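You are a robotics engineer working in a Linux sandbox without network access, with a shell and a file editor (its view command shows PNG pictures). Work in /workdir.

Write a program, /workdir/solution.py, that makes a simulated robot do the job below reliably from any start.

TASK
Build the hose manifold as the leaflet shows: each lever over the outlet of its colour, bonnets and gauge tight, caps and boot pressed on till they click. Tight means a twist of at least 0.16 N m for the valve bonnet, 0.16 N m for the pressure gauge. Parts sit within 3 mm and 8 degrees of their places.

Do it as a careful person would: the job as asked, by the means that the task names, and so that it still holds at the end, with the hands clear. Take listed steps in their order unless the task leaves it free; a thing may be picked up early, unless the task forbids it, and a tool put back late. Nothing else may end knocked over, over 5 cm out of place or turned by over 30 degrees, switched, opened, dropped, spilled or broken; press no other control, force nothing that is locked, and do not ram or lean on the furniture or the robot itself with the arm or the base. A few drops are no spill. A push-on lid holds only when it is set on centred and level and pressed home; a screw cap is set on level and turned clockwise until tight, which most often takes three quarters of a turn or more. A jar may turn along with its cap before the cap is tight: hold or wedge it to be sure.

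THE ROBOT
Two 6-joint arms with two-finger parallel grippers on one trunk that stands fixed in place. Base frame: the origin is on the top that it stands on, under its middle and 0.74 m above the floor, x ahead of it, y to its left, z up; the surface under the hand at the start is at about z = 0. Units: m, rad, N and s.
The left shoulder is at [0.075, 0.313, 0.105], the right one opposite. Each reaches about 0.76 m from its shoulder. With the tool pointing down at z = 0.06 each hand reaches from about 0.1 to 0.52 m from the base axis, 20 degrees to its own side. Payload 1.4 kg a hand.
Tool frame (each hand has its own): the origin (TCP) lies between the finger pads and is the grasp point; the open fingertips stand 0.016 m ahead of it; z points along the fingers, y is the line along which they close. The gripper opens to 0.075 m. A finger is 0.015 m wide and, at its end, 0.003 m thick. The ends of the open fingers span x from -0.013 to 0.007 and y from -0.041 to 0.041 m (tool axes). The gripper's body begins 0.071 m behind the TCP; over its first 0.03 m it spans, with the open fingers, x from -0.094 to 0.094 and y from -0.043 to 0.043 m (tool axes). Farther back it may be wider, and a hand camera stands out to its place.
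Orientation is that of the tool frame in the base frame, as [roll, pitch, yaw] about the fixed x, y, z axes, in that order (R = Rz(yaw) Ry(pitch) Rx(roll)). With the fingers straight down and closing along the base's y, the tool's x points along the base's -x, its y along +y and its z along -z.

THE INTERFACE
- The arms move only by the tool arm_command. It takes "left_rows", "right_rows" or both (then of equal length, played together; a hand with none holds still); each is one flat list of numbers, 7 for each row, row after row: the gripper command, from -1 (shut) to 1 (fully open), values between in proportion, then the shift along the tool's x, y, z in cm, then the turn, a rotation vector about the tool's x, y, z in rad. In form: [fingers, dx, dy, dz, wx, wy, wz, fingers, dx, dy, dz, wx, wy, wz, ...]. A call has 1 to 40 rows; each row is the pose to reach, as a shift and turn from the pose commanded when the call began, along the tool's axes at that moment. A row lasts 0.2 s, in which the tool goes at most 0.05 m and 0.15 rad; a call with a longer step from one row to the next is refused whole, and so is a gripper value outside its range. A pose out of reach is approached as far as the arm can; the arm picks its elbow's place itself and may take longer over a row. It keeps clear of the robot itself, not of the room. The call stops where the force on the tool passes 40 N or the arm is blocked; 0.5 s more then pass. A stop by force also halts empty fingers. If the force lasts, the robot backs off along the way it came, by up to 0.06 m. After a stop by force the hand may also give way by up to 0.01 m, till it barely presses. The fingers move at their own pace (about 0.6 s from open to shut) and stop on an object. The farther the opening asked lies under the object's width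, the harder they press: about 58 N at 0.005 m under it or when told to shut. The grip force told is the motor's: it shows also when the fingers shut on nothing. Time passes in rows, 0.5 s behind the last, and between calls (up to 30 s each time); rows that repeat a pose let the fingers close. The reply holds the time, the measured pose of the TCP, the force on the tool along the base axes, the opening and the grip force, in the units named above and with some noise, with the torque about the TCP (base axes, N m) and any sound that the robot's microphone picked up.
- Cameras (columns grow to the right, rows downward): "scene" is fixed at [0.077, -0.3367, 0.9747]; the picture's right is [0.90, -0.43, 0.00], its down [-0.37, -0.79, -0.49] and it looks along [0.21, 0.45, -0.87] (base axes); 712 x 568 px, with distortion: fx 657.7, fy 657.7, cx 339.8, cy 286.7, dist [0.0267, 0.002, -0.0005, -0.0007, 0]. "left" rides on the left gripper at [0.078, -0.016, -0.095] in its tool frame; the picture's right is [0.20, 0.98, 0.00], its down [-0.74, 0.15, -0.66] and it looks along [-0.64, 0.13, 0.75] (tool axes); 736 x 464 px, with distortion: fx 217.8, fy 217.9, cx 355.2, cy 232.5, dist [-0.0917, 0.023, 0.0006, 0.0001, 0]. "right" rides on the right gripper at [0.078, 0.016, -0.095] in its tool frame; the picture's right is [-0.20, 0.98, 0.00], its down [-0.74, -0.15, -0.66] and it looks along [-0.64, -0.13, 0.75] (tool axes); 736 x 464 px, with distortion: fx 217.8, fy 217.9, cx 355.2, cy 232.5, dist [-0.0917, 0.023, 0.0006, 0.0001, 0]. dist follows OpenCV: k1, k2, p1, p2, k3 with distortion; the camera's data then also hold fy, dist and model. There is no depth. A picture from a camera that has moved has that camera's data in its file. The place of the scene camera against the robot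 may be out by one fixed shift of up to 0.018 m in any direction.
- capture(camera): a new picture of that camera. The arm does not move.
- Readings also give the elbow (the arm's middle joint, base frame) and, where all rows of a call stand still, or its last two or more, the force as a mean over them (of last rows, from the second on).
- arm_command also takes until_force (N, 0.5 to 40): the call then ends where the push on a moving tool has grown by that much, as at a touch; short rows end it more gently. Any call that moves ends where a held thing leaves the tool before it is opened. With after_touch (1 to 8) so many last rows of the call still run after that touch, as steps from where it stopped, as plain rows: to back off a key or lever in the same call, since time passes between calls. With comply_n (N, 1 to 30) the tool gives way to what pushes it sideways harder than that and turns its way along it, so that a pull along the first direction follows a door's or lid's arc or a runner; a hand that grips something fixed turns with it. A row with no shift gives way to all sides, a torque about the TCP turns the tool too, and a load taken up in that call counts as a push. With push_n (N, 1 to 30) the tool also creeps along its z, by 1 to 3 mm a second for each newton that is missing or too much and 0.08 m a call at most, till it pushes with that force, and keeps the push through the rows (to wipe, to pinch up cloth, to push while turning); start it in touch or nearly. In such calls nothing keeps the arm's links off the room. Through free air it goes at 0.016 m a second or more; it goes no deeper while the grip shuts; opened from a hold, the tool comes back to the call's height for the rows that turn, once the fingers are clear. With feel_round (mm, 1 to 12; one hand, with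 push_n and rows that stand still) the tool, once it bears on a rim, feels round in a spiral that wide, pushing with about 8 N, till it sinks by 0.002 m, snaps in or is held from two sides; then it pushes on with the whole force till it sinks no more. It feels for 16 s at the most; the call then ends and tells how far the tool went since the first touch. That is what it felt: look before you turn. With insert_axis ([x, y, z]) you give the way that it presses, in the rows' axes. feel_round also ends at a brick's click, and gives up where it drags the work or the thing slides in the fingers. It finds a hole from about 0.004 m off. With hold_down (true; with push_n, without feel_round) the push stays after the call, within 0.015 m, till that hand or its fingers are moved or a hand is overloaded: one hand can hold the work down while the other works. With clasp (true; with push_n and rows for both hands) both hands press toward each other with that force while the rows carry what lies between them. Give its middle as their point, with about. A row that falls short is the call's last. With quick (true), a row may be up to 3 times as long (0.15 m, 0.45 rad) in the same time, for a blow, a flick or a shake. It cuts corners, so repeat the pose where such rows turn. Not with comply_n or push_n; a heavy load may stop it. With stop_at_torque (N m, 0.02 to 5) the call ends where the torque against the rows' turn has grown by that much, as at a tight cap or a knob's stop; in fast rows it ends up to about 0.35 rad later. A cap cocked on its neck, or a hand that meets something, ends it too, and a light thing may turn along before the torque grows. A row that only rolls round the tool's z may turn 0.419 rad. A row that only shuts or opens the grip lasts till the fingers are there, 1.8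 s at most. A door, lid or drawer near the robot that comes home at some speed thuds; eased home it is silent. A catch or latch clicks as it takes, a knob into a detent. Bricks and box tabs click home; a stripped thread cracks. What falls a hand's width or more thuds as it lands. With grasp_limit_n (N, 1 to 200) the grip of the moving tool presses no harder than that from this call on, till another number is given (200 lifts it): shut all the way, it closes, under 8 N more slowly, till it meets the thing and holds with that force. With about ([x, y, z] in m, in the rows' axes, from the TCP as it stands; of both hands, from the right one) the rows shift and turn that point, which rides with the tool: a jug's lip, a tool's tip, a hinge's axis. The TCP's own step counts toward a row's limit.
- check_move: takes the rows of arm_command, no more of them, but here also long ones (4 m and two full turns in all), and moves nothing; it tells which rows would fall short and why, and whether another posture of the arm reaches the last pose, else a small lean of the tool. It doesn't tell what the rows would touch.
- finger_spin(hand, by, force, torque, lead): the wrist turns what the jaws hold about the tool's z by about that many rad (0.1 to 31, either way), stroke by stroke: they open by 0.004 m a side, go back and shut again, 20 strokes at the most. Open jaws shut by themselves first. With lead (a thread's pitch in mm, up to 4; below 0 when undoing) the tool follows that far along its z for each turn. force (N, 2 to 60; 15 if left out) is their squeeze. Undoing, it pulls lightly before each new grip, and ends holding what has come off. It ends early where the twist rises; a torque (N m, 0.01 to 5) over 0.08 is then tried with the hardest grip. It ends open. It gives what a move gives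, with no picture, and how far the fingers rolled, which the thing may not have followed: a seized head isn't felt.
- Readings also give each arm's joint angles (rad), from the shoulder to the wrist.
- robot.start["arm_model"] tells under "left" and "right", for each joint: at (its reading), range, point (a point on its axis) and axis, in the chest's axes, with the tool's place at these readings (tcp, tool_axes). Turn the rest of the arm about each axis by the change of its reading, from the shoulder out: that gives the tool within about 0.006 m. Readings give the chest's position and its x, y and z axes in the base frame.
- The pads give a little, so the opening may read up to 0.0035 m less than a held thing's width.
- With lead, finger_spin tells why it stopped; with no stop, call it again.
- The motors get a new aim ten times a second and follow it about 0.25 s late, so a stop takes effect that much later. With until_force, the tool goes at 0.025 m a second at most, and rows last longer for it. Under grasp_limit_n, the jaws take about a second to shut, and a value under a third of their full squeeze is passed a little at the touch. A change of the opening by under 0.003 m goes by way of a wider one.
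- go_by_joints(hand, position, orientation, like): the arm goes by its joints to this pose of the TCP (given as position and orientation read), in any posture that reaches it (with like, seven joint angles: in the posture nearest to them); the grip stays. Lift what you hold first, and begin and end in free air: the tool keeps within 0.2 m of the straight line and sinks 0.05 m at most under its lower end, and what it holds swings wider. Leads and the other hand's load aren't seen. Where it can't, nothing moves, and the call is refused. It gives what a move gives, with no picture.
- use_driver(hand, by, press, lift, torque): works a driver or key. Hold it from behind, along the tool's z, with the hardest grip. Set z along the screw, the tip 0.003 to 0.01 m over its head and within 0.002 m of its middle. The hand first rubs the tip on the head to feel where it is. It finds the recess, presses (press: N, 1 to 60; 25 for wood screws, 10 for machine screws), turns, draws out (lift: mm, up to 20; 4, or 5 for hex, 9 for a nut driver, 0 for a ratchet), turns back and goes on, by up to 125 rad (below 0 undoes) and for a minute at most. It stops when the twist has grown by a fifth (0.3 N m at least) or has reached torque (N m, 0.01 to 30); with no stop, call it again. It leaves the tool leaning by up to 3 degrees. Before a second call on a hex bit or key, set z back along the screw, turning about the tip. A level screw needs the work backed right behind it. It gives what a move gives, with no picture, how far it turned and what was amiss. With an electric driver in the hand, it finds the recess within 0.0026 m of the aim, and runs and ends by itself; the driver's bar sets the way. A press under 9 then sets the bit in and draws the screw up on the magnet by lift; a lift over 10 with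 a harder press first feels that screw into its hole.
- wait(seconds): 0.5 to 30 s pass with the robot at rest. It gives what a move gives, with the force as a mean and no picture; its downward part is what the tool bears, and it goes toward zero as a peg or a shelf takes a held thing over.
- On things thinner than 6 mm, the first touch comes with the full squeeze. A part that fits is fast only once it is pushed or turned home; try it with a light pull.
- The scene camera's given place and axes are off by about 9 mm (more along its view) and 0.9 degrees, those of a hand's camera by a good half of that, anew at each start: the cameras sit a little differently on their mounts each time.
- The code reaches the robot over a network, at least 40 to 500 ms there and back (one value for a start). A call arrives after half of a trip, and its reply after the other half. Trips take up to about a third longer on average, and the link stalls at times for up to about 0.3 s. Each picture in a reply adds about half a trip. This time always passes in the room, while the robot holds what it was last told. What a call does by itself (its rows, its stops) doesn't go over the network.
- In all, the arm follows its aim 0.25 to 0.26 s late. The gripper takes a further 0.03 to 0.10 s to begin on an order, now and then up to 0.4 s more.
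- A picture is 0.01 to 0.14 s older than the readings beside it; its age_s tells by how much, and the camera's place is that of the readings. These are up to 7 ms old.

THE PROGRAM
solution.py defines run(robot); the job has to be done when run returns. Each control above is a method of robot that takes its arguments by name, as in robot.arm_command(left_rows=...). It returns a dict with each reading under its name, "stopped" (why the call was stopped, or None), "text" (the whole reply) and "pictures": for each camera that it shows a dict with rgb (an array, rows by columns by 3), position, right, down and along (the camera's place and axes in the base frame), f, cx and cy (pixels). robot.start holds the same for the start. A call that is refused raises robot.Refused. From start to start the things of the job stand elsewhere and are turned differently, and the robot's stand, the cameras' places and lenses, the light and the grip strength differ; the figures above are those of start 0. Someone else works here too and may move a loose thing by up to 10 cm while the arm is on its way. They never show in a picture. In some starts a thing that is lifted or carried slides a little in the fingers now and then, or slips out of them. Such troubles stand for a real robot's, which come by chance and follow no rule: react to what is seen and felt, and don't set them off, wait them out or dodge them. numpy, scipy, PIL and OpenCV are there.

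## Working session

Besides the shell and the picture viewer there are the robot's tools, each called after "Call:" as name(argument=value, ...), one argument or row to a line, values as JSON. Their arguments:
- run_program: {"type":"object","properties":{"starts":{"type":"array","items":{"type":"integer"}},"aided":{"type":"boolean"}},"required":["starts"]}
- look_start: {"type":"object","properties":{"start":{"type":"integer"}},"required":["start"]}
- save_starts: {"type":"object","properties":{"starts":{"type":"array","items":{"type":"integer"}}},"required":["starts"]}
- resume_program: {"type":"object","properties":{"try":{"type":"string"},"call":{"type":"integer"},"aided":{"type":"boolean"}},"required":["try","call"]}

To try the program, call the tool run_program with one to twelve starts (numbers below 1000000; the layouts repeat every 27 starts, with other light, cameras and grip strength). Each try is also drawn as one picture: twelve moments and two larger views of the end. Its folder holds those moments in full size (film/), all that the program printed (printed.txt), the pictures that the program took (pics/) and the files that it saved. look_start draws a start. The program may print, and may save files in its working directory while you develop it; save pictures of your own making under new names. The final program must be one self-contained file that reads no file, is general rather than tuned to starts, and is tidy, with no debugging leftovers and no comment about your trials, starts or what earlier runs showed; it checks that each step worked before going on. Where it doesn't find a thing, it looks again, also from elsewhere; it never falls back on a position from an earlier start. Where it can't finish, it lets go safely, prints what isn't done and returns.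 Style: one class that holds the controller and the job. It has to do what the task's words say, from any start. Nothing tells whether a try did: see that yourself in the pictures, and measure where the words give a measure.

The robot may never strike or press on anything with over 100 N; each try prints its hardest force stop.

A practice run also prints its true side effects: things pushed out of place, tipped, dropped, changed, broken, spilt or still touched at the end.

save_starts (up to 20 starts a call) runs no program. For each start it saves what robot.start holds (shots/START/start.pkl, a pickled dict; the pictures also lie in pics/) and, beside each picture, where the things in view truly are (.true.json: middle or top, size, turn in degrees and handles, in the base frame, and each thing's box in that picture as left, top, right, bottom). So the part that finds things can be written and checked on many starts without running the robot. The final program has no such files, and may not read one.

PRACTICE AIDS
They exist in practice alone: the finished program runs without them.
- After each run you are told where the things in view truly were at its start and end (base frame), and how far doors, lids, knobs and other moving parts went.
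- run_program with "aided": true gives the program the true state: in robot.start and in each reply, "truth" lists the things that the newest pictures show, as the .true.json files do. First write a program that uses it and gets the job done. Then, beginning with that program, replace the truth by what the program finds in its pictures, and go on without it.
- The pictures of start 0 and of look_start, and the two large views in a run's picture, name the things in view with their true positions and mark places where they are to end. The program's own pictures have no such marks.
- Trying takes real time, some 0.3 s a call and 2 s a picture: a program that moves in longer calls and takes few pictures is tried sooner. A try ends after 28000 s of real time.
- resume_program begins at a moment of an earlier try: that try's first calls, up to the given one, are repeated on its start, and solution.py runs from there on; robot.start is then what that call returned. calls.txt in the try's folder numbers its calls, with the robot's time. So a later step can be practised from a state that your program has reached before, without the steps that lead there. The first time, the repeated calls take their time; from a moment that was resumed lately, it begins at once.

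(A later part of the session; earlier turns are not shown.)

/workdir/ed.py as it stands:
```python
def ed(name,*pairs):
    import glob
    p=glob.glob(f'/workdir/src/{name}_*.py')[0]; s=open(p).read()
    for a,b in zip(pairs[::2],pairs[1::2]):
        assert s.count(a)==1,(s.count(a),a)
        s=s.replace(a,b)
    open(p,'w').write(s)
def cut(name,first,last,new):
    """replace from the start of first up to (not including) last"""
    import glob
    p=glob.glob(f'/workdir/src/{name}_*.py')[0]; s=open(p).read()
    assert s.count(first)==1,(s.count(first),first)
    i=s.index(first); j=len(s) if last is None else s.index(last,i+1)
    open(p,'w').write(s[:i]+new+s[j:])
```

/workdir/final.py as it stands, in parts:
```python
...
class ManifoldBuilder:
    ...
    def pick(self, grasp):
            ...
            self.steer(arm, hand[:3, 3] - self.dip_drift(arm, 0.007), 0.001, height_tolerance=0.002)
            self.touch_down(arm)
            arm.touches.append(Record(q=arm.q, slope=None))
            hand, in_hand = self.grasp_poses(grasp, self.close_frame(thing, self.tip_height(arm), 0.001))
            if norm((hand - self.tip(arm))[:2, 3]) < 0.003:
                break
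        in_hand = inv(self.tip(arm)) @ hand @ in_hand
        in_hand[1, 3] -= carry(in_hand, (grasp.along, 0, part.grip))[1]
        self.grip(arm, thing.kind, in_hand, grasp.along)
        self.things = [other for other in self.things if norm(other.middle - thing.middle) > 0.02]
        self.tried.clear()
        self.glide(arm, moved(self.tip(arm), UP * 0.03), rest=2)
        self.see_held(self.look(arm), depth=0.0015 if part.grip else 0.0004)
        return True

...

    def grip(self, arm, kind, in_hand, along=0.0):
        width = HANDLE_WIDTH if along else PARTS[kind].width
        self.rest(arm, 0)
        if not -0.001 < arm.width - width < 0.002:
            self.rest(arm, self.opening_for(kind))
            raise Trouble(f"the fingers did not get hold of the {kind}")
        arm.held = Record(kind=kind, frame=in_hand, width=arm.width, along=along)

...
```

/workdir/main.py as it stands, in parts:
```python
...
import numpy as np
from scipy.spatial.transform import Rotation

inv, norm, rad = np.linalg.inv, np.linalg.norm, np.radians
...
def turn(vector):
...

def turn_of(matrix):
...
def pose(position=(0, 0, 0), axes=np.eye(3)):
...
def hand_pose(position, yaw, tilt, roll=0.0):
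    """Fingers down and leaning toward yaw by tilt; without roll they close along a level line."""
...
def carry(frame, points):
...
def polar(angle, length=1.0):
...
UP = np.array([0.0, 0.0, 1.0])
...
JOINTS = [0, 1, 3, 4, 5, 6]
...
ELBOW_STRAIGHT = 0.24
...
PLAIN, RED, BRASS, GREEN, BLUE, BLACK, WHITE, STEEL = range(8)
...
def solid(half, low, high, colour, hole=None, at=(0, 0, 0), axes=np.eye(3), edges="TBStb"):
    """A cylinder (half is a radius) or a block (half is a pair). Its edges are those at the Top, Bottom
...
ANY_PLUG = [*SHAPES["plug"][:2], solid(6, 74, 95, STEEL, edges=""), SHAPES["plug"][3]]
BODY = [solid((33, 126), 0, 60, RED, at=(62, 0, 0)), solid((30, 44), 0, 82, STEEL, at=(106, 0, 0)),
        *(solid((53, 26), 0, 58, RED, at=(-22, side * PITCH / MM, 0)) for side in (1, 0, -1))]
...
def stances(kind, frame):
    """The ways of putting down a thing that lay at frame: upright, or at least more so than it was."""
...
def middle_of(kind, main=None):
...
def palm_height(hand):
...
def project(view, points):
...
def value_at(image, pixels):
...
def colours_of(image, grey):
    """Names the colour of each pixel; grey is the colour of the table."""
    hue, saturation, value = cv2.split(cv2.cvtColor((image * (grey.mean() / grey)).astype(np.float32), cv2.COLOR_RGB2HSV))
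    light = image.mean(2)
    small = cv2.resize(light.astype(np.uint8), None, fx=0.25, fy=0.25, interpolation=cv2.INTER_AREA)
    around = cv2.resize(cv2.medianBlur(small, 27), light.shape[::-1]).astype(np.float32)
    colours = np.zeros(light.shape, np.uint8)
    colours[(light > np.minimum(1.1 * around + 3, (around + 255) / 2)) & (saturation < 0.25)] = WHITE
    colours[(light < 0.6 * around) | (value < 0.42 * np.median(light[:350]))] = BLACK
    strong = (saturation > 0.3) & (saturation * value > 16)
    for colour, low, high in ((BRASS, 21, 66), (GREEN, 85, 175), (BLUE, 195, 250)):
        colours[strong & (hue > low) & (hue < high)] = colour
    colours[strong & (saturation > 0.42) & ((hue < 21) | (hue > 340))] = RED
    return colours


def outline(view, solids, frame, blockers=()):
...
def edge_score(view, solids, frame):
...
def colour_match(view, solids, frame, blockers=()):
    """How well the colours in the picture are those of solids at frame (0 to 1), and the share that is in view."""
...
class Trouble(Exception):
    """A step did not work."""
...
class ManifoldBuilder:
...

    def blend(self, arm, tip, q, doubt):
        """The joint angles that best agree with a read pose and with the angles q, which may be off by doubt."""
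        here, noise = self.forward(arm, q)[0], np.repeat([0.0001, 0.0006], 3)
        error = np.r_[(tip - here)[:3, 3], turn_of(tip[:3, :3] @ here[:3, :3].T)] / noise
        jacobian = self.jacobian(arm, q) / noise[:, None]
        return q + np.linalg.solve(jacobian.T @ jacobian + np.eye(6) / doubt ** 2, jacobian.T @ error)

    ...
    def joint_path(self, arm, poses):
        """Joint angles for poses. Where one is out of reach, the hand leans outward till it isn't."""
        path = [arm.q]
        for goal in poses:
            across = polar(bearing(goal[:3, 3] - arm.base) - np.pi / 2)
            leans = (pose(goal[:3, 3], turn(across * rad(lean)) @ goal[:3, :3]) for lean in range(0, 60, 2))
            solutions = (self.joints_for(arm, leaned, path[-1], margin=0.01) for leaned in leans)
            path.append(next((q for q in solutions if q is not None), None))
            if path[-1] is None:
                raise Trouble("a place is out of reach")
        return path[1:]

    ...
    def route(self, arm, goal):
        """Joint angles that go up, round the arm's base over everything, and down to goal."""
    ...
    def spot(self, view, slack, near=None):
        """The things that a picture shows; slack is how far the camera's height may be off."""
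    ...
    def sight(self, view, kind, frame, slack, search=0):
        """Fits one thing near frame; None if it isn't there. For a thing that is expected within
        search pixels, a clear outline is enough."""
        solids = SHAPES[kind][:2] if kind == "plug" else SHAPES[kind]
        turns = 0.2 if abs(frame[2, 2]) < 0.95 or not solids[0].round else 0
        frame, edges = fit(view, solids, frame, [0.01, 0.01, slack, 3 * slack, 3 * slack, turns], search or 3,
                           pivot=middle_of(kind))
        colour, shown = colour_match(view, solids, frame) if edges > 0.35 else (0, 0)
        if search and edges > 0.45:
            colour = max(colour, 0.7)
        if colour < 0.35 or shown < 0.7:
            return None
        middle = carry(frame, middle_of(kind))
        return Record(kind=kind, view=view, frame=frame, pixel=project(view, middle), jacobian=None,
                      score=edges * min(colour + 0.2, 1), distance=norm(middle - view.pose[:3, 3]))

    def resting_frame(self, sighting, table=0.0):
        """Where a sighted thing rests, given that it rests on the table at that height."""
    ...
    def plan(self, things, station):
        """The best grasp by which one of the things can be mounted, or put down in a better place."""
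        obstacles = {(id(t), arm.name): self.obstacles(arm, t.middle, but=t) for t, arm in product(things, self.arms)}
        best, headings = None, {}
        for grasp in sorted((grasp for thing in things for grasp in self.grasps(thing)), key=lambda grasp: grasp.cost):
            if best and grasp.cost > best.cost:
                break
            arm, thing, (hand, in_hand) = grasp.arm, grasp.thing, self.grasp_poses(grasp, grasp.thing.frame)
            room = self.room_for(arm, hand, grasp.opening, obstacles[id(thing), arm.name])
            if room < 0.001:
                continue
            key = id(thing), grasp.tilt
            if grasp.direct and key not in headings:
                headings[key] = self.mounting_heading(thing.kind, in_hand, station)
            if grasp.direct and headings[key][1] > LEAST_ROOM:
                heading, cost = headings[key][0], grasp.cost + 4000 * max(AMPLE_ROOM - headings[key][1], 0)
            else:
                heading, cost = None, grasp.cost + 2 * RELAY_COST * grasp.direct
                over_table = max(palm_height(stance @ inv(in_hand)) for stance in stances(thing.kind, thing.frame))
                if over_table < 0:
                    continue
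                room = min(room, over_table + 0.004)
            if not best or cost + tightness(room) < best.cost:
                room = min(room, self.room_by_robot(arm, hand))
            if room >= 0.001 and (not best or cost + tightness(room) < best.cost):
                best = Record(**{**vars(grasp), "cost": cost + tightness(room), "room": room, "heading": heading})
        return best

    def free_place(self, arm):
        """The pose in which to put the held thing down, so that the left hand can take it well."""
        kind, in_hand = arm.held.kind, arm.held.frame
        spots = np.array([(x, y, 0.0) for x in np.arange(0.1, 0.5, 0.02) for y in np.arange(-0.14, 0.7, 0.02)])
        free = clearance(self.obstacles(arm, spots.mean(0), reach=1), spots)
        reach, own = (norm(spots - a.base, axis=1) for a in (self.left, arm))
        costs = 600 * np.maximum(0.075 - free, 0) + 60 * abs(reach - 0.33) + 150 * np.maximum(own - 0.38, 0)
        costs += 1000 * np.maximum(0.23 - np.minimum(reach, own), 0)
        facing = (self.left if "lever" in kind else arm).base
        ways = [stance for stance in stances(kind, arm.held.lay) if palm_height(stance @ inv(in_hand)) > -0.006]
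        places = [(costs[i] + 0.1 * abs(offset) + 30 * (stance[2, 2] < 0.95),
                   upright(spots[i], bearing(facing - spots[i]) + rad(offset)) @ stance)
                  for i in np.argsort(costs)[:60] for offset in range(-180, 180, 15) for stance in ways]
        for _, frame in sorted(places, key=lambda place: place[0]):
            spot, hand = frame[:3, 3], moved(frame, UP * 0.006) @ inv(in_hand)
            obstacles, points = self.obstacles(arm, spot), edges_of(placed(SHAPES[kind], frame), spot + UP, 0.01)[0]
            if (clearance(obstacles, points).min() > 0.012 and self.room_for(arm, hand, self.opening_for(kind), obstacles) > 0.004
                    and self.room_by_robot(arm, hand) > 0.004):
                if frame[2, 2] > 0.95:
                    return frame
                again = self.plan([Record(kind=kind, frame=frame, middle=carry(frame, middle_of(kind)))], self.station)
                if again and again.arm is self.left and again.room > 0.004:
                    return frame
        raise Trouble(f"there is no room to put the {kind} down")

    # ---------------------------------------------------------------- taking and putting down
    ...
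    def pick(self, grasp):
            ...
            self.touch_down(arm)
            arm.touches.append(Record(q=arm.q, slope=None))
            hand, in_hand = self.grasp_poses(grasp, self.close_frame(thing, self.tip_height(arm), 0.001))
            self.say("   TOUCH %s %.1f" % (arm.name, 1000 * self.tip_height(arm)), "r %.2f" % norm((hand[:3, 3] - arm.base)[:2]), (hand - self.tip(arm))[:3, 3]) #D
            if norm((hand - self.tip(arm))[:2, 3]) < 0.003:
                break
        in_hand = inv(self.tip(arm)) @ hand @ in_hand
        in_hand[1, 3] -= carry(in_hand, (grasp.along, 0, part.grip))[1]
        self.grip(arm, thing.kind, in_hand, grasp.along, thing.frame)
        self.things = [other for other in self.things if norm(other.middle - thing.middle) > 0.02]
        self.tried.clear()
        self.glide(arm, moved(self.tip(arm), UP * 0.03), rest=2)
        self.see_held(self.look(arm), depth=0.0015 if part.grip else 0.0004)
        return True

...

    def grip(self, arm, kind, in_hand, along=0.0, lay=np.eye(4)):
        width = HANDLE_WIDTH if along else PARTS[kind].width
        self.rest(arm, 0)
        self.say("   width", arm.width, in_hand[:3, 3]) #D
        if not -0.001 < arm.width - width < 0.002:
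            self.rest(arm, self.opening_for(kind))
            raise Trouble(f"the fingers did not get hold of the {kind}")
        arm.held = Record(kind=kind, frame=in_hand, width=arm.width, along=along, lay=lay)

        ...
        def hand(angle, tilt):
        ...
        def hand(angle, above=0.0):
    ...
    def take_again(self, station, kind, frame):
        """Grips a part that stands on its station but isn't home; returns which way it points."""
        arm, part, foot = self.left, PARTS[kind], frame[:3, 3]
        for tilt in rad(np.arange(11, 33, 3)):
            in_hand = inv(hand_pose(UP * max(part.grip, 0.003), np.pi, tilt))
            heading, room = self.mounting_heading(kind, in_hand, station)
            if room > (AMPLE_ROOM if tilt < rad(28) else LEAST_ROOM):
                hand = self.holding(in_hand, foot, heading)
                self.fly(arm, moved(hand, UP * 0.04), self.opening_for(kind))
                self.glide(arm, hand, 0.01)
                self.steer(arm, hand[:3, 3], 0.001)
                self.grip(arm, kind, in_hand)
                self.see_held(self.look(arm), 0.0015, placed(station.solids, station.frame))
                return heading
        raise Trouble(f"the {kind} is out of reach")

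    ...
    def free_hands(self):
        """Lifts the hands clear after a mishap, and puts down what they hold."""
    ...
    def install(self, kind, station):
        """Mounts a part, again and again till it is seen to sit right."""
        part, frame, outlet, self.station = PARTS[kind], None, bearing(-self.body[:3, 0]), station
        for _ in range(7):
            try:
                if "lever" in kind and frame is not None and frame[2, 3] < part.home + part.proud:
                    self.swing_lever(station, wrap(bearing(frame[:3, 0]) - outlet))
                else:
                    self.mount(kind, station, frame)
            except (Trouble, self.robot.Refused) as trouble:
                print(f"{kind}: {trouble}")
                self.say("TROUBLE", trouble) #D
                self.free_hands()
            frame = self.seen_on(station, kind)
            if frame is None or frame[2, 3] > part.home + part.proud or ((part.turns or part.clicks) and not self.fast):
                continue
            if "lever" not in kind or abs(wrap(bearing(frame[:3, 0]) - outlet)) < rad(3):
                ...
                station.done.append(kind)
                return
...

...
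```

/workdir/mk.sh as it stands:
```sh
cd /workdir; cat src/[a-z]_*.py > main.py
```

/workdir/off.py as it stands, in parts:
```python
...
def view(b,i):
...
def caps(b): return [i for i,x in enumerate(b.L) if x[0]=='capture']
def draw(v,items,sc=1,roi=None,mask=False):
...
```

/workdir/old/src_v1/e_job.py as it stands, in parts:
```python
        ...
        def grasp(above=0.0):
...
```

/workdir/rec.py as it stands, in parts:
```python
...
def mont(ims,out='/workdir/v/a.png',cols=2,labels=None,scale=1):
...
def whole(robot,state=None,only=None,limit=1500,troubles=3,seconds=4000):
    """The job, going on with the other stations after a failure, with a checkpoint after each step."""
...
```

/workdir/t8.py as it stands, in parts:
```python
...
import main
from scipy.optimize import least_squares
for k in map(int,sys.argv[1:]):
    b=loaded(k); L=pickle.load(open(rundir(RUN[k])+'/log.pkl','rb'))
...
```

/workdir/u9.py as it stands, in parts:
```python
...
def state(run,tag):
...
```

View /workdir/v/a.png

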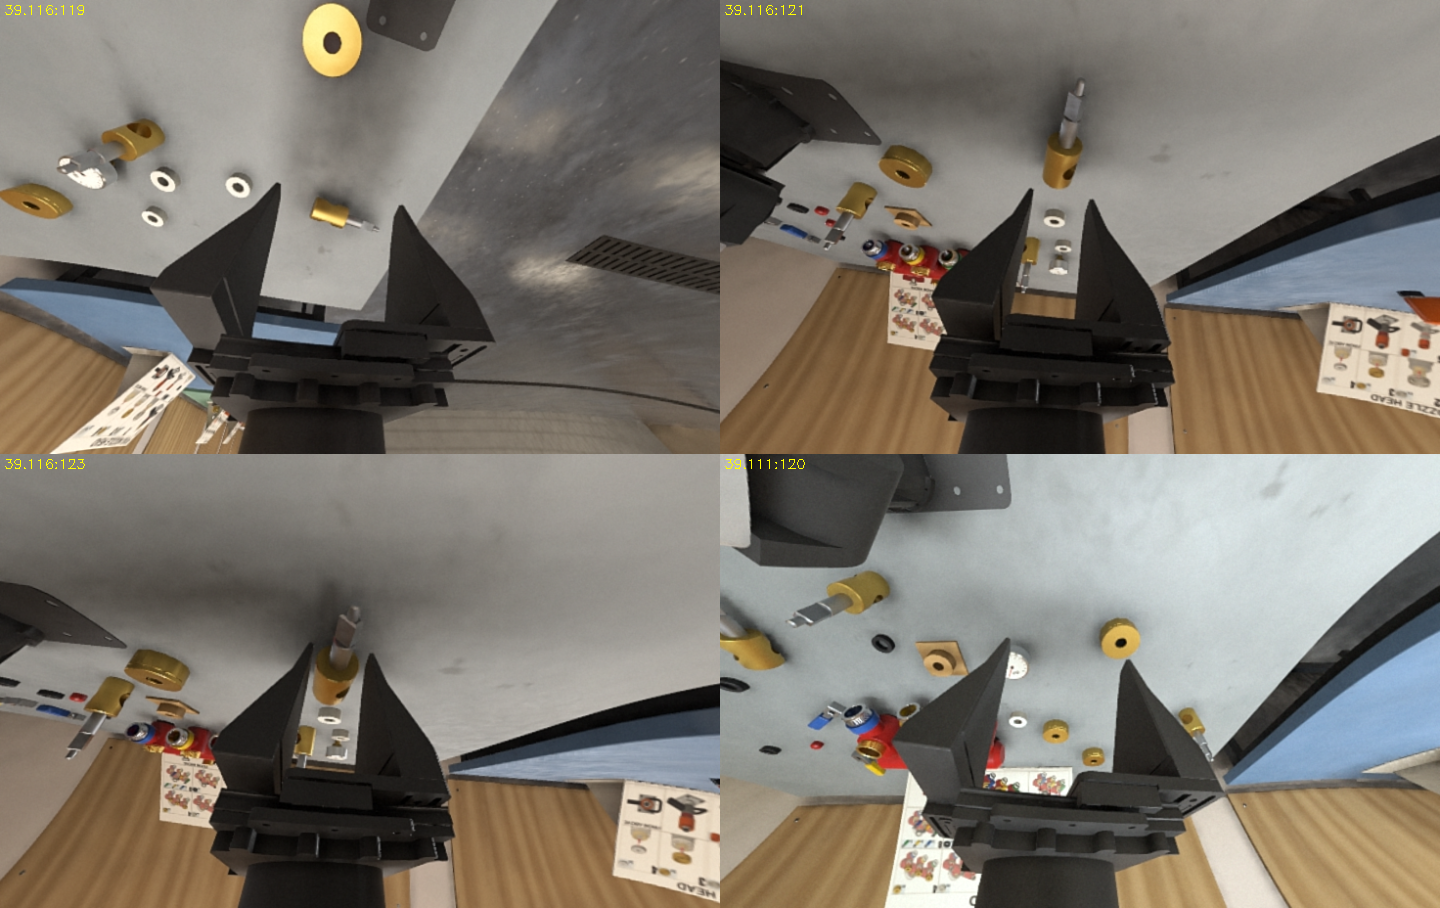

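```bash
cd /workdir && export OMP_NUM_THREADS=1 OPENBLAS_NUM_THREADS=1; cat u9.py off.py | head -70; ls runs/039_start111/*.pkl runs/039_start106/*.pkl runs/039_start117/*.pkl; grep -E "put down|TRUTH plug|seen|tipped" runs/039_start1{06,11,16,17}/out.txt | cut -c10-120 | head -50
```

```text
from off import *
def state(run,tag):
    L=load(run); b=ManifoldBuilder.__new__(ManifoldBuilder); b.__dict__.update(pickle.load(open(rundir(run)+f'/state_{tag}.pkl','rb'))); b.robot=Fake(L); b.L=L; b.say=b.show=lambda *a:0; return b
if __name__=='__main__':
  ims=[]
  for run,tag,i,P in (('35.50','survey',65,(.5125,.7738)),('35.33','plug_green',114,(.619,.641)),('35.47','plug_blue',88,(.61,.55)),('35.48','plug_blue',92,(.176,.448)),('35.49','plug_blue',94,(.346,.654)),('35.34','survey',68,(.1595,.3315))):
    b=state(run,tag); v=view(b,i); t=min(b.things,key=lambda t:norm(t.middle[:2]-P)); S=SHAPES[t.kind][:2]; items=[(S,t.frame)]
    for search in (6,20):
        f,e=fit(v,S,t.frame,[0.01,0.01,0.004,0.012,0.012,0],search,pivot=middle_of(t.kind)); print(run,search,'%.2f'%e,(1000*(f-t.frame)[:3,3]).round(1),np.round(colour_match(v,S,f),2))
    px=project(v,t.middle); roi=(px[0]-60,px[1]-60,120,120); ims.append(draw(v,items+[(S,f,'',())],2,roi))
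    ims.append(draw(Record(image=PAL[v.colours].astype(np.float32),open=v.open),[],2,roi,mask=True))
  mont(ims,cols=6)
from main import *
from rec import *
class Fake:
    def __init__(s,L): s.L=L; s.start=L[0][2]; s.i=0
    def capture(s,camera): r=s.L[s.i][2]; pixels(r['pictures'][camera]); return r
def builder(run):
    L=load(run); b=ManifoldBuilder(Fake(L)); b.L=L; b.say=b.show=lambda *a:0; return b
def view(b,i):
    name,kw,r=b.L[i]; a=b.left if kw['camera']=='left' else b.right
    m=next(x[2] for x in b.L[i::-1] if 'left_width' in x[2]); a.aim=np.array(m[a.name+'_joint angles'])[JOINTS]; b.note(a,m)
    b.robot.i=i; v=b.look(a); v.i=i; v.truth=r.get('truth'); return v
def caps(b): return [i for i,x in enumerate(b.L) if x[0]=='capture']
def draw(v,items,sc=1,roi=None,mask=False):
    im=v.image.copy()
    if mask: im[~v.open]=im[~v.open]*0.5+[0,60,60]
    if roi is not None:
        x,y,w,h=[int(k) for k in roi]; x=int(np.clip(x,0,736-w));y=int(np.clip(y,0,464-h)); im=im[y:y+h,x:x+w]
    else: x=y=0
    im=cv2.resize(im,None,fx=sc,fy=sc,interpolation=cv2.INTER_CUBIC).clip(0,255).astype(np.uint8)
    for it in items:
        px=outline(v,it[0],it[1],it[3] if len(it)>3 else ())[1]
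        for p in px: cv2.circle(im,tuple(int(k) for k in np.round(((p-[x,y]+.5)*sc-.5)*16)),8,(255,0,255) if len(it)<4 else (0,255,255),-1,cv2.LINE_AA,4)
        if len(it)>2 and it[2] and len(px): cv2.putText(im,it[2],tuple(int(k) for k in ((px.max(0)-[x,y])*sc)),0,0.4,(0,0,255),1)
    return im
PAL=np.array([(128,128,128),(255,0,0),(220,170,0),(0,200,0),(0,0,255),(0,0,0),(255,255,255)],np.uint8)
def resumed(run,state):
    L=load(run); b=ManifoldBuilder.__new__(ManifoldBuilder); b.__dict__.update(pickle.load(open(rundir(state[0])+f'/state_{state[1]}.pkl','rb')))
    b.robot=Fake(L); b.L=L; b.say=b.show=lambda *a:0; return b
runs/039_start106/lags.pkl
runs/039_start106/log.pkl
runs/039_start106/show.pkl
runs/039_start106/state_gauge_port.pkl
runs/039_start106/state_survey.pkl
runs/039_start111/lags.pkl
runs/039_start111/log.pkl
runs/039_start111/show.pkl
runs/039_start111/state_survey.pkl
runs/039_start117/lags.pkl
runs/039_start117/log.pkl
runs/039_start117/show.pkl
runs/039_start117/state_gauge_port.pkl
runs/039_start117/state_survey.pkl
start106/out.txt:78 put down plug [140.0 620.0 15.8] -90 [970.1 -242.6 0.0]
start106/out.txt:86 -- tipped
start106/out.txt:115    seen [444. 337.  16.] 90 0.41
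start106/out.txt:121     TRUTH plug [0.138, 0.503, 0.052] -156 0 [0.0, 0.104]
start106/out.txt:142 -- tipped
start106/out.txt:144    seen [176. 261.  37.] 0 0.65
start106/out.txt:146    seen [176. 261.  37.] 0 0.84
start106/out.txt:150    seen [176. 261.  37.] 0 0.81
start111/out.txt:84 put down plug [260.0 20.0 15.8] -143 [-956.3 292.5 0.0]
start111/out.txt:92 -- tipped
start111/out.txt:96    seen [236.  26.  16.] 90 0.84
start111/out.txt:120    seen [237.  26.  16.] 90 0.72
start111/out.txt:120     TRUTH plug [0.161, 0.227, 0.052] -58 0 [0.0, 0.104]
start111/out.txt:138     TRUTH plug [0.161, 0.227, 0.052] -58 0 [0.0, 0.104]
start111/out.txt:140     TRUTH plug [0.161, 0.227, 0.052] -58 0 [0.0, 0.104]
start111/out.txt:142     TRUTH plug [0.161, 0.227, 0.052] -58 0 [0.0, 0.104]
start111/out.txt:162     TRUTH plug [0.161, 0.227, 0.052] -58 0 [0.0, 0.104]
start111/out.txt:164     TRUTH plug [0.161, 0.227, 0.052] -58 0 [0.0, 0.104]
start111/out.txt:166     TRUTH plug [0.161, 0.227, 0.052] -58 0 [0.0, 0.104]
start111/out.txt:182 put down plug [140.0 620.0 0.0] 105 [0.0 0.0 1000.0]
start111/out.txt:183 put down plug [140.0 620.0 0.0] 105 [0.0 0.0 1000.0]
start111/out.txt:186     TRUTH plug [0.161, 0.227, 0.052] -58 0 [0.0, 0.104]
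start111/out.txt:188     TRUTH plug [0.161, 0.227, 0.052] -58 0 [0.0, 0.104]
start111/out.txt:190     TRUTH plug [0.161, 0.227, 0.052] -58 0 [0.0, 0.104]
start116/out.txt:76 put down plug [100.0 620.0 15.8] 90 [-992.3 124.1 0.0]
start116/out.txt:84 -- tipped
start116/out.txt:113    seen [ 77. 607.  16.] 90 0.79
start116/out.txt:115    seen [ 77. 607.  16.] 90 0.76
start116/out.txt:119    seen [ 77. 607.  16.] 90 0.68
start116/out.txt:119     TRUTH plug [0.054, 0.608, 0.016] 81 90 [-0.007, 0.038]
start116/out.txt:131 -- tipped
start117/out.txt:76 put down plug [120.0 620.0 15.8] -90 [982.9 -184.0 0.0]
start117/out.txt:84 -- tipped
start117/out.txt:89    seen [174. 534.  16.] 90 0.48
start117/out.txt:111    seen [447. 523.  16.] 90 0.41
start117/out.txt:119     TRUTH plug [0.146, 0.407, 0.052] 13 0 [0.0, 0.104]
start117/out.txt:152 -- tipped
start117/out.txt:156    seen [129.  67.  37.] 0 0.84
start117/out.txt:162    seen [130.  67.  37.] 0 0.79
```

```bash
cd /workdir && export OMP_NUM_THREADS=1 OPENBLAS_NUM_THREADS=1; cat > w3.py <<'E'
from u9 import *
import main
STEM=[solid(15.75,0,47.6,BRASS,edges=""),solid(7,47.6,74,STEEL,edges="S"),solid(5.5,74,95,STEEL,edges="S"),solid(3.25,95,104,STEEL)]
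ims=[]
for run,P,h,rng in (('39.116',(.077,.607),(-.99,.15),(84,124)),('39.111',(.237,.026),(-.92,.39),(92,177)),('39.106',(.16,.611),(.97,-.24),(86,122)),('39.117',(.143,.616),(.98,-.18),(84,120))):
  b=state(run,'survey'); print(run); n=0
  for i in [i for i in caps(b) if rng[0]<=i<=rng[1]]:
    v=view(b,i); m=np.array([*P,0.01575])
    if not value_at(v.open,project(v,m[None]))[0] or carry(inv(v.pose),m)[2]<0.05 or norm(v.pose[:3,3]-m)>0.5: continue
    S=[s for s in b.spot(v,0.004) if s.kind=='plug' and s.frame[2,2]<0.9]
    print(i,'d %.2f'%norm(v.pose[:3,3]-m),[('%s'%(1000*carry(b.resting_frame(s),middle_of('plug'))[:2]).round(),'dot %.2f'%(s.frame[:2,2]@h),'%.2f'%s.score,'stem %.2f'%edge_score(v,STEM,s.frame),'flip %.2f'%edge_score(v,STEM,s.frame@pose((0,0,.0476),turn([np.pi,0,0])))) for s in S])
    if n<5:
        n+=1; px=project(v,m); r=int(18/norm(v.pose[:3,3]-m)); r=min(r,150); ims.append(draw(v,[(STEM,s.frame) for s in S],130/r,(px[0]-r,px[1]-r,2*r,2*r)))
mont(ims,cols=5)
E
python3 w3.py
```

```text
39.116
101 d 0.44 []
111 d 0.29 []
113 d 0.38 [('[ 77. 608.]', 'dot 1.00', '0.77', 'stem 0.58', 'flip 0.04')]
115 d 0.35 [('[ 77. 607.]', 'dot 1.00', '0.77', 'stem 0.78', 'flip 0.03')]
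119 d 0.31 [('[ 75. 609.]', 'dot 1.00', '0.69', 'stem 0.72', 'flip 0.08')]
121 d 0.22 [('[ 77. 607.]', 'dot 1.00', '0.77', 'stem 0.69', 'flip 0.11')]
123 d 0.18 [('[ 79. 607.]', 'dot -1.00', '0.75', 'stem 0.41', 'flip 0.66')]
39.111
96 d 0.30 [('[236.  26.]', 'dot 0.99', '0.84', 'stem 0.79', 'flip 0.03')]
102 d 0.40 [('[372. 194.]', 'dot -0.51', '0.32', 'stem 0.33', 'flip 0.18')]
123 d 0.22 [('[238.  24.]', 'dot 0.99', '0.77', 'stem 0.75', 'flip 0.11')]
125 d 0.18 [('[238.  25.]', 'dot -0.99', '0.81', 'stem 0.40', 'flip 0.68'), ('[434. 428.]', 'dot -0.62', '0.43', 'stem 0.00', 'flip 0.42')]
142 d 0.35 [('[234.  26.]', 'dot 1.00', '0.45', 'stem 0.84', 'flip 0.12')]
145 d 0.22 [('[237.  26.]', 'dot 1.00', '0.81', 'stem 0.87', 'flip 0.03')]
147 d 0.22 [('[241.  24.]', 'dot 1.00', '0.74', 'stem 0.65', 'flip 0.12')]
149 d 0.18 [('[241.  25.]', 'dot 1.00', '0.67', 'stem 0.60', 'flip 0.47')]
166 d 0.35 [('[233.  26.]', 'dot 1.00', '0.47', 'stem 0.81', 'flip 0.10')]
168 d 0.24 [('[239.  24.]', 'dot -1.00', '0.83', 'stem 0.10', 'flip 0.72'), ('[449. 229.]', 'dot -0.15', '0.31', 'stem 0.52', 'flip 0.45')]
171 d 0.22 [('[235.  26.]', 'dot 1.00', '0.80', 'stem 0.67', 'flip 0.04'), ('[412. 335.]', 'dot -0.28', '0.30', 'stem 0.29', 'flip 0.00'), ('[360. 270.]', 'dot 0.52', '0.30', 'stem 0.00', 'flip 0.30')]
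174 d 0.22 [('[238.  24.]', 'dot 1.00', '0.75', 'stem 0.75', 'flip 0.15')]
176 d 0.18 [('[240.  25.]', 'dot 1.00', '0.74', 'stem 0.67', 'flip 0.31')]
39.106
101 d 0.42 [('[161. 614.]', 'dot -0.94', '0.50', 'stem 0.00', 'flip 0.50')]
111 d 0.25 [('[468. 629.]', 'dot 0.90', '0.35', 'stem 0.00', 'flip 0.08'), ('[417.  93.]', 'dot 0.56', '0.30', 'stem 0.23', 'flip 0.37')]
113 d 0.30 [('[429. 104.]', 'dot 0.72', '0.50', 'stem 0.48', 'flip 0.46'), ('[157. 617.]', 'dot 1.00', '0.39', 'stem 0.49', 'flip 0.08')]
115 d 0.38 [('[156. 613.]', 'dot 0.98', '0.41', 'stem 0.55', 'flip 0.20'), ('[444. 337.]', 'dot 0.98', '0.39', 'stem 0.05', 'flip 0.09')]
117 d 0.33 []
39.117
109 d 0.25 []
111 d 0.29 [('[377.  60.]', 'dot 0.65', '0.53', 'stem 0.34', 'flip 0.33'), ('[452. 522.]', 'dot 0.94', '0.43', 'stem 0.00', 'flip 0.14')]
113 d 0.38 [('[138. 622.]', 'dot -0.93', '0.38', 'stem 0.04', 'flip 0.37'), ('[451. 160.]', 'dot 0.40', '0.30', 'stem 0.27', 'flip 0.31')]
115 d 0.33 []
```

View /workdir/v/a.png

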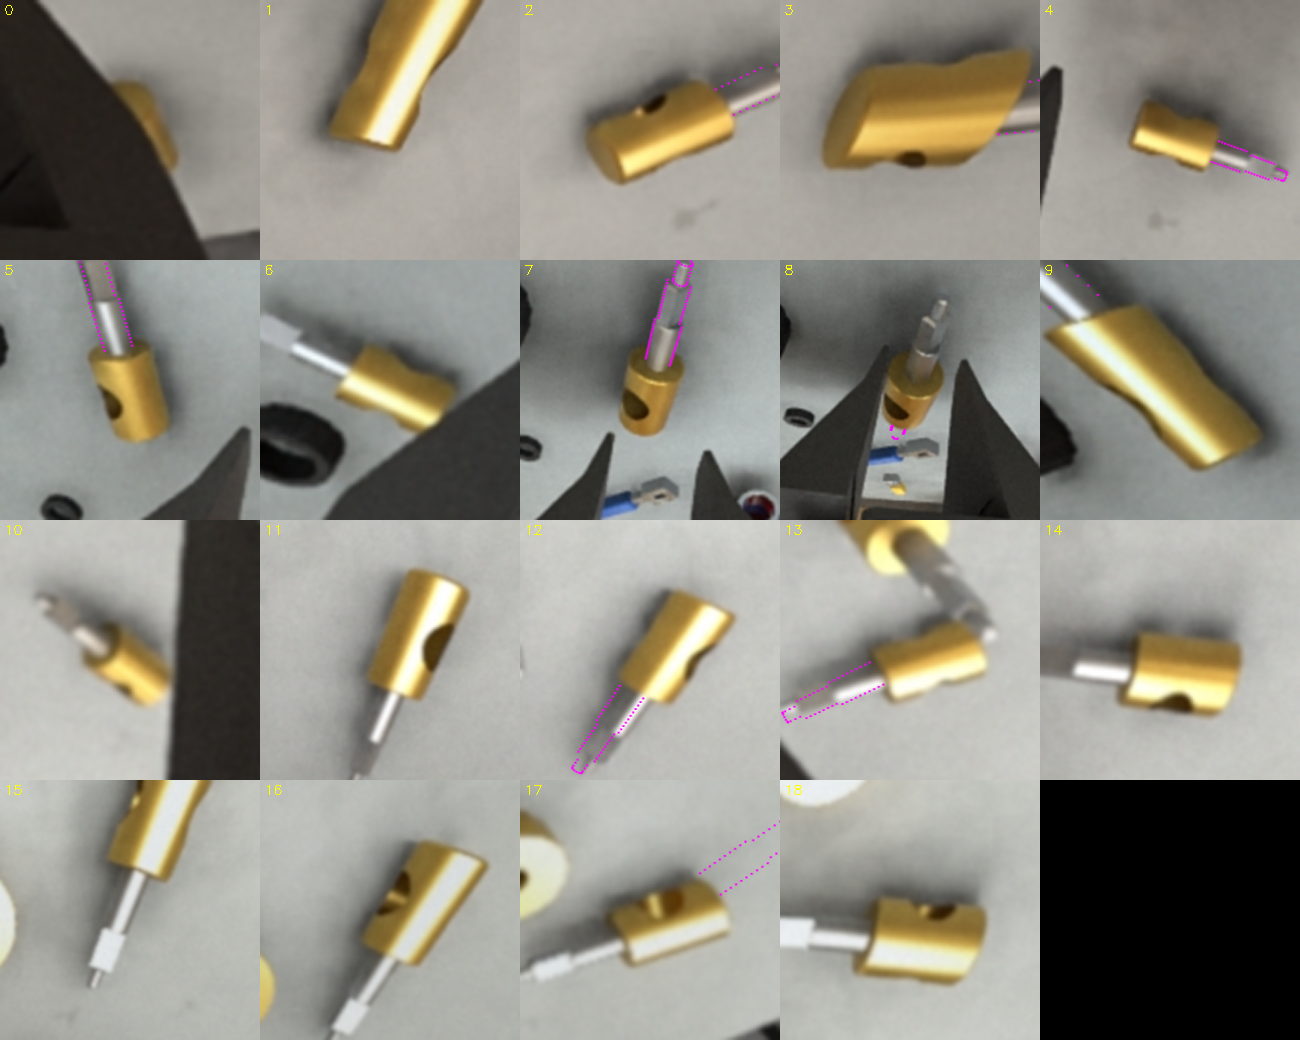

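```bash
cd /workdir && export OMP_NUM_THREADS=1 OPENBLAS_NUM_THREADS=1; cp -r src old/src_039; cat > e1.py <<'E'
from ed import *
ed('a','from scipy.spatial.transform import Rotation','from scipy.optimize import least_squares\nfrom scipy.spatial.transform import Rotation')
ed('b','''BODY = [solid((33, 126)''','''PLUG_STEM = [Record(**{**vars(s), "edges": "S" * (s.colour == STEEL)}) for s in ANY_PLUG]
END_FOR_END = pose(UP * ANY_PLUG[0].high, turn([np.pi, 0, 0]))  # leaves a plug's body where it is
BODY = [solid((33, 126)''',
'''    colours[strong & (saturation > 0.42) & ((hue < 21) | (hue > 340))] = RED
''','''    colours[strong & (saturation > 0.42) & ((hue < 21) | (hue > 340))] = RED
    brass = cv2.morphologyEx((colours == BRASS).astype(np.uint8), cv2.MORPH_CLOSE, np.ones((9, 9)))
    colours[(brass > 0) & (colours == WHITE)] = BRASS  # gleams
''')
ed('d','''        colour, shown = colour_match(view, solids, frame) if edges > 0.35 else (0, 0)
''','''        if kind == "plug" and turns and edges > 0.35:  # only its stem tells which way it lies
            frame = max(frame, frame @ END_FOR_END, key=lambda way: edge_score(view, PLUG_STEM, way))
            edges *= edge_score(view, PLUG_STEM, frame) > 0.4
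        colour, shown = colour_match(view, solids, frame) if edges > 0.35 else (0, 0)
''')
ed('c','''    def blend(self, arm, tip, q, doubt):''','''    def nearest_joints(self, arm, goal, q):
        """Joint angles that bring the fingertips to a place, turned as nearly like goal as they can be."""
        def miss(q):
            tip = self.tip(arm, q)
            return np.r_[(goal - tip)[:3, 3], 0.02 * turn_of(goal[:3, :3] @ tip[:3, :3].T)]

        low, high = arm.limits + [[0.02], [-0.02]]
        low[2] = ELBOW_STRAIGHT + 0.04
        best = least_squares(miss, np.clip(q, low, high), bounds=(low, high))
        self.say("      NEAREST", best.fun) #D
        if norm(best.fun[:3]) > 0.015:
            raise Trouble("a place is out of reach")
        return best.x

    def blend(self, arm, tip, q, doubt):''',
'''            path.append(next((q for q in solutions if q is not None), None))
            if path[-1] is None:
                raise Trouble("a place is out of reach")
''','''            q = next((q for q in solutions if q is not None), None)
            path.append(self.nearest_joints(arm, goal, path[-1]) if q is None else q)
''',"for lean in range(0, 60, 2))","for lean in range(0, 40, 2))")
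ed('e','''                over_table = max(palm_height(stance @ inv(in_hand)) for stance in stances(thing.kind, thing.frame))
''','''                hands = [stance @ inv(in_hand) for stance in stances(thing.kind, thing.frame)]
                over_table = max(palm_height(h) if h[2, 2] < max(hand[2, 2] + 0.01, -0.66) else -1 for h in hands)
''','''        """The pose in which to put the held thing down, so that the left hand can take it well."""''',
'''        """The pose in which to put the held thing down, so that the left hand can take it well; else as it lay."""''',
'''        raise Trouble(f"there is no room to put the {kind} down")
''','''        return arm.held.lay
''','def grip(self, arm, kind, in_hand, along=0.0, lay=np.eye(4)):','def grip(self, arm, kind, in_hand, lay, along=0.0):',
'self.grip(arm, thing.kind, in_hand, grasp.along, thing.frame)','self.grip(arm, thing.kind, in_hand, thing.frame, grasp.along)',
'self.grip(arm, kind, in_hand)\n','self.grip(arm, kind, in_hand, frame)\n',
'''                self.free_hands()
            frame = self.seen_on''','''                self.free_hands()
                if self.left.held or self.right.held:
                    break
            frame = self.seen_on''')
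E
python3 e1.py; sh mk.sh; python3 w3.py | cut -c1-200; cat u1.py
```

```text
39.116
101 d 0.44 []
111 d 0.29 []
113 d 0.38 [('[ 77. 608.]', 'dot 1.00', '0.77', 'stem 0.58', 'flip 0.04'), ('[686. 260.]', 'dot 0.83', '0.29', 'stem 0.65', 'flip 0.64')]
115 d 0.35 [('[ 77. 607.]', 'dot 1.00', '0.77', 'stem 0.78', 'flip 0.03')]
119 d 0.31 [('[ 75. 609.]', 'dot 1.00', '0.69', 'stem 0.72', 'flip 0.08')]
121 d 0.22 [('[ 77. 607.]', 'dot 1.00', '0.77', 'stem 0.69', 'flip 0.11')]
123 d 0.18 [('[ 79. 607.]', 'dot 1.00', '0.75', 'stem 0.66', 'flip 0.41')]
39.111
96 d 0.30 [('[236.  26.]', 'dot 0.99', '0.84', 'stem 0.79', 'flip 0.03')]
102 d 0.40 [('[237.  40.]', 'dot 0.99', '0.48', 'stem 0.42', 'flip 0.00')]
123 d 0.22 [('[238.  24.]', 'dot 0.99', '0.77', 'stem 0.75', 'flip 0.11')]
125 d 0.18 [('[238.  25.]', 'dot 0.99', '0.81', 'stem 0.68', 'flip 0.40'), ('[436. 430.]', 'dot 0.61', '0.42', 'stem 0.46', 'flip 0.00')]
142 d 0.35 [('[234.  26.]', 'dot 1.00', '0.48', 'stem 0.84', 'flip 0.12')]
145 d 0.22 [('[237.  26.]', 'dot 1.00', '0.81', 'stem 0.87', 'flip 0.03')]
147 d 0.22 [('[241.  24.]', 'dot 1.00', '0.74', 'stem 0.65', 'flip 0.12')]
149 d 0.18 [('[241.  25.]', 'dot 1.00', '0.67', 'stem 0.60', 'flip 0.47')]
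166 d 0.35 [('[233.  26.]', 'dot 1.00', '0.52', 'stem 0.81', 'flip 0.10')]
168 d 0.24 [('[239.  24.]', 'dot 1.00', '0.83', 'stem 0.72', 'flip 0.10'), ('[437. 226.]', 'dot -0.29', '0.33', 'stem 0.37', 'flip 0.30')]
171 d 0.22 [('[235.  26.]', 'dot 1.00', '0.80', 'stem 0.67', 'flip 0.04'), ('[358. 270.]', 'dot -0.46', '0.26', 'stem 0.45', 'flip 0.00')]
174 d 0.22 [('[238.  24.]', 'dot 1.00', '0.75', 'stem 0.75', 'flip 0.15')]
176 d 0.18 [('[240.  25.]', 'dot 1.00', '0.74', 'stem 0.67', 'flip 0.31')]
39.106
101 d 0.42 [('[161. 614.]', 'dot 0.94', '0.53', 'stem 0.50', 'flip 0.00')]
111 d 0.25 [('[158. 623.]', 'dot 1.00', '0.74', 'stem 0.61', 'flip 0.01')]
113 d 0.30 [('[158. 623.]', 'dot 1.00', '0.71', 'stem 0.47', 'flip 0.05'), ('[429. 104.]', 'dot -0.71', '0.53', 'stem 0.47', 'flip 0.41')]
115 d 0.38 [('[156. 613.]', 'dot 0.98', '0.41', 'stem 0.55', 'flip 0.20')]
117 d 0.33 [('[157. 623.]', 'dot 1.00', '0.79', 'stem 0.71', 'flip 0.09')]
39.117
109 d 0.25 []
111 d 0.29 [('[140. 630.]', 'dot 0.99', '0.77', 'stem 0.65', 'flip 0.01'), ('[379.  56.]', 'dot -0.64', '0.42', 'stem 0.34', 'flip 0.17')]
113 d 0.38 [('[138. 622.]', 'dot 0.93', '0.36', 'stem 0.37', 'flip 0.04')]
115 d 0.33 [('[138. 626.]', 'dot 1.00', '0.37', 'stem 0.70', 'flip 0.01')]
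"""offline dry plan of the whole job"""
from t7 import *
def dry(k):
    b=loaded(k); b.room_by_robot=lambda a,h: 1; b.tried=[]; out=[]; tl=[]; t0=time.time(); tmax=0
    for kind,st in b.steps():
        t=time.time(); b.station=st
        try:
            if 'lever' in kind:
                st.heading=b.lever_heading(kind,st); d=np.degrees(wrap(st.heading-bearing(-b.body[:3,0])))
                if abs(d)>1: out.append('%s:h%.0f'%(kind[:4],d))
            for n in range(4):
                wanted = 1 if st is b.port or "lever" in kind else sum(kind not in v.done for v in b.valves)
                things = sorted((t for t in b.things if t.kind == kind), key=lambda t: -t.support)[:wanted]
                g=b.plan(things,st)
                if g is None: out.append('%s:NONE(%d/%d)'%(kind[:4],len(things),wanted)); break
                b.things=without(b.things,g.thing); hand,inh=b.grasp_poses(g,g.thing.frame)
                note=''
                if g.room<0.005: note+='r%.1f'%(g.room*1000)
                if g.heading is not None:
                    mr=b.mounting_heading(kind,inh,st)[1]
                    if mr<0.008: note+='m%.1f'%(mr*1000)
                    tl.append(np.degrees(g.tilt))
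                    if note: out.append('%s:%s'%(kind[:4],note))
                    break
                out.append('%s:%s%s%s'%(kind[:4],g.arm.name[0].upper(),'%.0f'%np.degrees(g.tilt) if g.tilt>rad(31) or g.tilt<0 else '',note))
                g.arm.held=Record(kind=kind,frame=inh,width=0,lay=g.thing.frame)
                try: f=b.free_place(g.arm)
                finally: g.arm.held=None
                b.enter_thing(kind,f,10)
            else: out.append(kind+':LOOP')
        except (Trouble,DeadEnd) as e: out.append('!!%s'%e)
        st.solids=st.solids+placed(shape_of(kind),upright(UP*PARTS[kind].home,np.pi)); st.done.append(kind); tmax=max(tmax,time.time()-t)
    print(k,'%.0fs/%.0f'%(time.time()-t0,tmax),'t%.0f'%np.mean(tl),' '.join(out),flush=True)
if __name__=='__main__':
    for k in map(int,sys.argv[1:]): dry(k)
```

```bash
cd /workdir && export OMP_NUM_THREADS=1 OPENBLAS_NUM_THREADS=1; cat > e1.py <<'E'
from ed import *
ed('e','def grip(self, arm, kind, in_hand, lay, along=0.0):','def grip(self, arm, kind, in_hand, along=0.0):',
'self.grip(arm, thing.kind, in_hand, thing.frame, grasp.along)','self.grip(arm, thing.kind, in_hand, grasp.along)',
'self.grip(arm, kind, in_hand, frame)\n','self.grip(arm, kind, in_hand)\n','along=along, lay=lay)','along=along, lay=self.tip(arm) @ in_hand)')
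E
python3 e1.py; sh mk.sh; cat solution.py; cat > w4.py <<'E'
from u9 import *
b=state('39.116','survey'); L=b.L; b.say=print
r=[x[2] for x in L if 'left_width' in x[2]][-1]; b.left.q=np.array(r['left_joint angles'])[JOINTS]; print(np.degrees(b.left.q), b.tip(b.left))
heading=rad(40); P=b.route(b.left,hand_pose(b.left.base + polar(heading, 0.27) + UP * 0.17, heading, rad(14)))
for q in P: print(np.degrees(q).round(), b.tip(b.left,q)[:3,3].round(3), b.tip(b.left,q)[:3,2].round(2))
E
python3 w4.py; python3 u1.py 0 5 9 14 | cut -c1-250
```

```text
import sys; sys.path.insert(0,'/workdir')
from main import *
import rec
def run(robot): rec.tipping(robot, troubles=4, seconds=1700, limit=1200)
[ -99.9238   24.408   105.0232   69.6144   46.9252 -111.7268] [[-0.6728  0.0787  0.7357  0.1141]
 [-0.0379  0.9894 -0.1405  0.5993]
 [-0.7389 -0.1224 -0.6626  0.0119]
 [ 0.      0.      0.      1.    ]]
      NEAREST [-0.0002 -0.      0.0002 -0.0025 -0.0011 -0.0026]
      NEAREST [-0.0002 -0.      0.0002 -0.0025 -0.0011 -0.0026]
[-100.   22.  101.   76.   47. -112.] [0.114 0.599 0.042] [ 0.74 -0.14 -0.66]
[-100.   20.   97.   82.   47. -112.] [0.114 0.599 0.072] [ 0.74 -0.14 -0.66]
[-101.   16.   95.   86.   46. -113.] [0.114 0.599 0.103] [ 0.74 -0.09 -0.66]
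[-102.    9.   96.   86.   43. -116.] [0.114 0.599 0.133] [ 0.76 -0.   -0.65]
[-100.    7.   90.   87.   47. -101.] [0.114 0.599 0.163] [ 0.7   0.04 -0.71]
[-100.    7.   90.   87.   47. -101.] [0.114 0.599 0.163] [ 0.7   0.04 -0.71]
[-101.    3.   96.   85.   42. -112.] [0.123 0.596 0.163] [ 0.76  0.07 -0.64]
[ -98.    4.   94.   85.   44. -103.] [0.132 0.592 0.164] [ 0.74  0.03 -0.68]
[-94.   5.  91.  86.  47. -95.] [0.141 0.588 0.164] [ 0.7  -0.01 -0.71]
[-91.   5.  90.  85.  49. -88.] [0.149 0.584 0.164] [ 0.67 -0.03 -0.74]
[-89.   2.  93.  81.  51. -82.] [0.158 0.58  0.165] [ 0.65 -0.01 -0.76]
[-86.  -0.  95.  78.  52. -76.] [0.166 0.575 0.165] [ 0.63  0.02 -0.78]
[-83.  -2.  97.  75.  55. -70.] [0.174 0.57  0.165] [ 0.61  0.04 -0.79]
[-80.  -5.  98.  73.  57. -65.] [0.182 0.565 0.166] [ 0.58  0.06 -0.81]
[-77.  -6.  99.  71.  59. -60.] [0.189 0.56  0.166] [ 0.56  0.08 -0.83]
[-74.  -8. 100.  69.  62. -54.] [0.197 0.554 0.166] [ 0.53  0.1  -0.84]
[-71.  -9. 101.  68.  65. -49.] [0.204 0.548 0.166] [ 0.51  0.11 -0.86]
[-68. -10. 101.  67.  68. -44.] [0.211 0.542 0.167] [ 0.48  0.13 -0.87]
[-65. -10. 101.  66.  71. -40.] [0.218 0.536 0.167] [ 0.45  0.14 -0.88]
[-61. -10. 101.  66.  74. -35.] [0.224 0.53  0.167] [ 0.42  0.15 -0.89]
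[-58. -10. 101.  66.  77. -31.] [0.23  0.523 0.168] [ 0.39  0.15 -0.91]
[-55. -10. 101.  67.  79. -26.] [0.236 0.517 0.168] [ 0.36  0.16 -0.92]
[-52. -10. 100.  67.  82. -22.] [0.242 0.51  0.168] [ 0.33  0.16 -0.93]
[-50.  -9.  99.  68.  84. -18.] [0.248 0.503 0.169] [ 0.3   0.17 -0.94]
[-47.  -8.  98.  69.  86. -13.] [0.253 0.496 0.169] [ 0.27  0.17 -0.95]
[-44.  -7.  97.  71.  88.  -9.] [0.258 0.489 0.169] [ 0.24  0.16 -0.96]
[-42.  -6.  96.  72.  90.  -5.] [0.262 0.481 0.17 ] [ 0.21  0.16 -0.96]
[-40.  -5.  95.  74.  91.  -1.] [0.267 0.474 0.17 ] [ 0.19  0.16 -0.97]
[-40.  -5.  95.  74.  91.  -1.] [0.267 0.474 0.17 ] [ 0.19  0.16 -0.97]
[-40.  -5.  95.  74.  91.  -1.] [0.267 0.474 0.17 ] [ 0.19  0.16 -0.97]
0 7s/1 t13 plug:m7.6 plug:L37 coll:R coll:R blue:R yell:R cap:R
5 8s/2 t14 gaug:R gaug:L boot:m7.9 coll:R coll:R43 blue:R yell:R gree:L cap:r1.5
9 6s/1 t13 blue:R yell:R gree:R cap:R cap:R
14 4s/1 t12 plug:L40 ring:m7.8 ring:L40 coll:m7.8 blue:R yell:R gree:R cap:m7.8 cap:R
```

```bash
cd /workdir && cat > solution.py <<'E'
import sys; sys.path.insert(0,'/workdir')
from main import *
import rec
def run(robot): rec.whole(robot, troubles=7, seconds=3600, limit=2500)
E
```

```text
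(no output)
```

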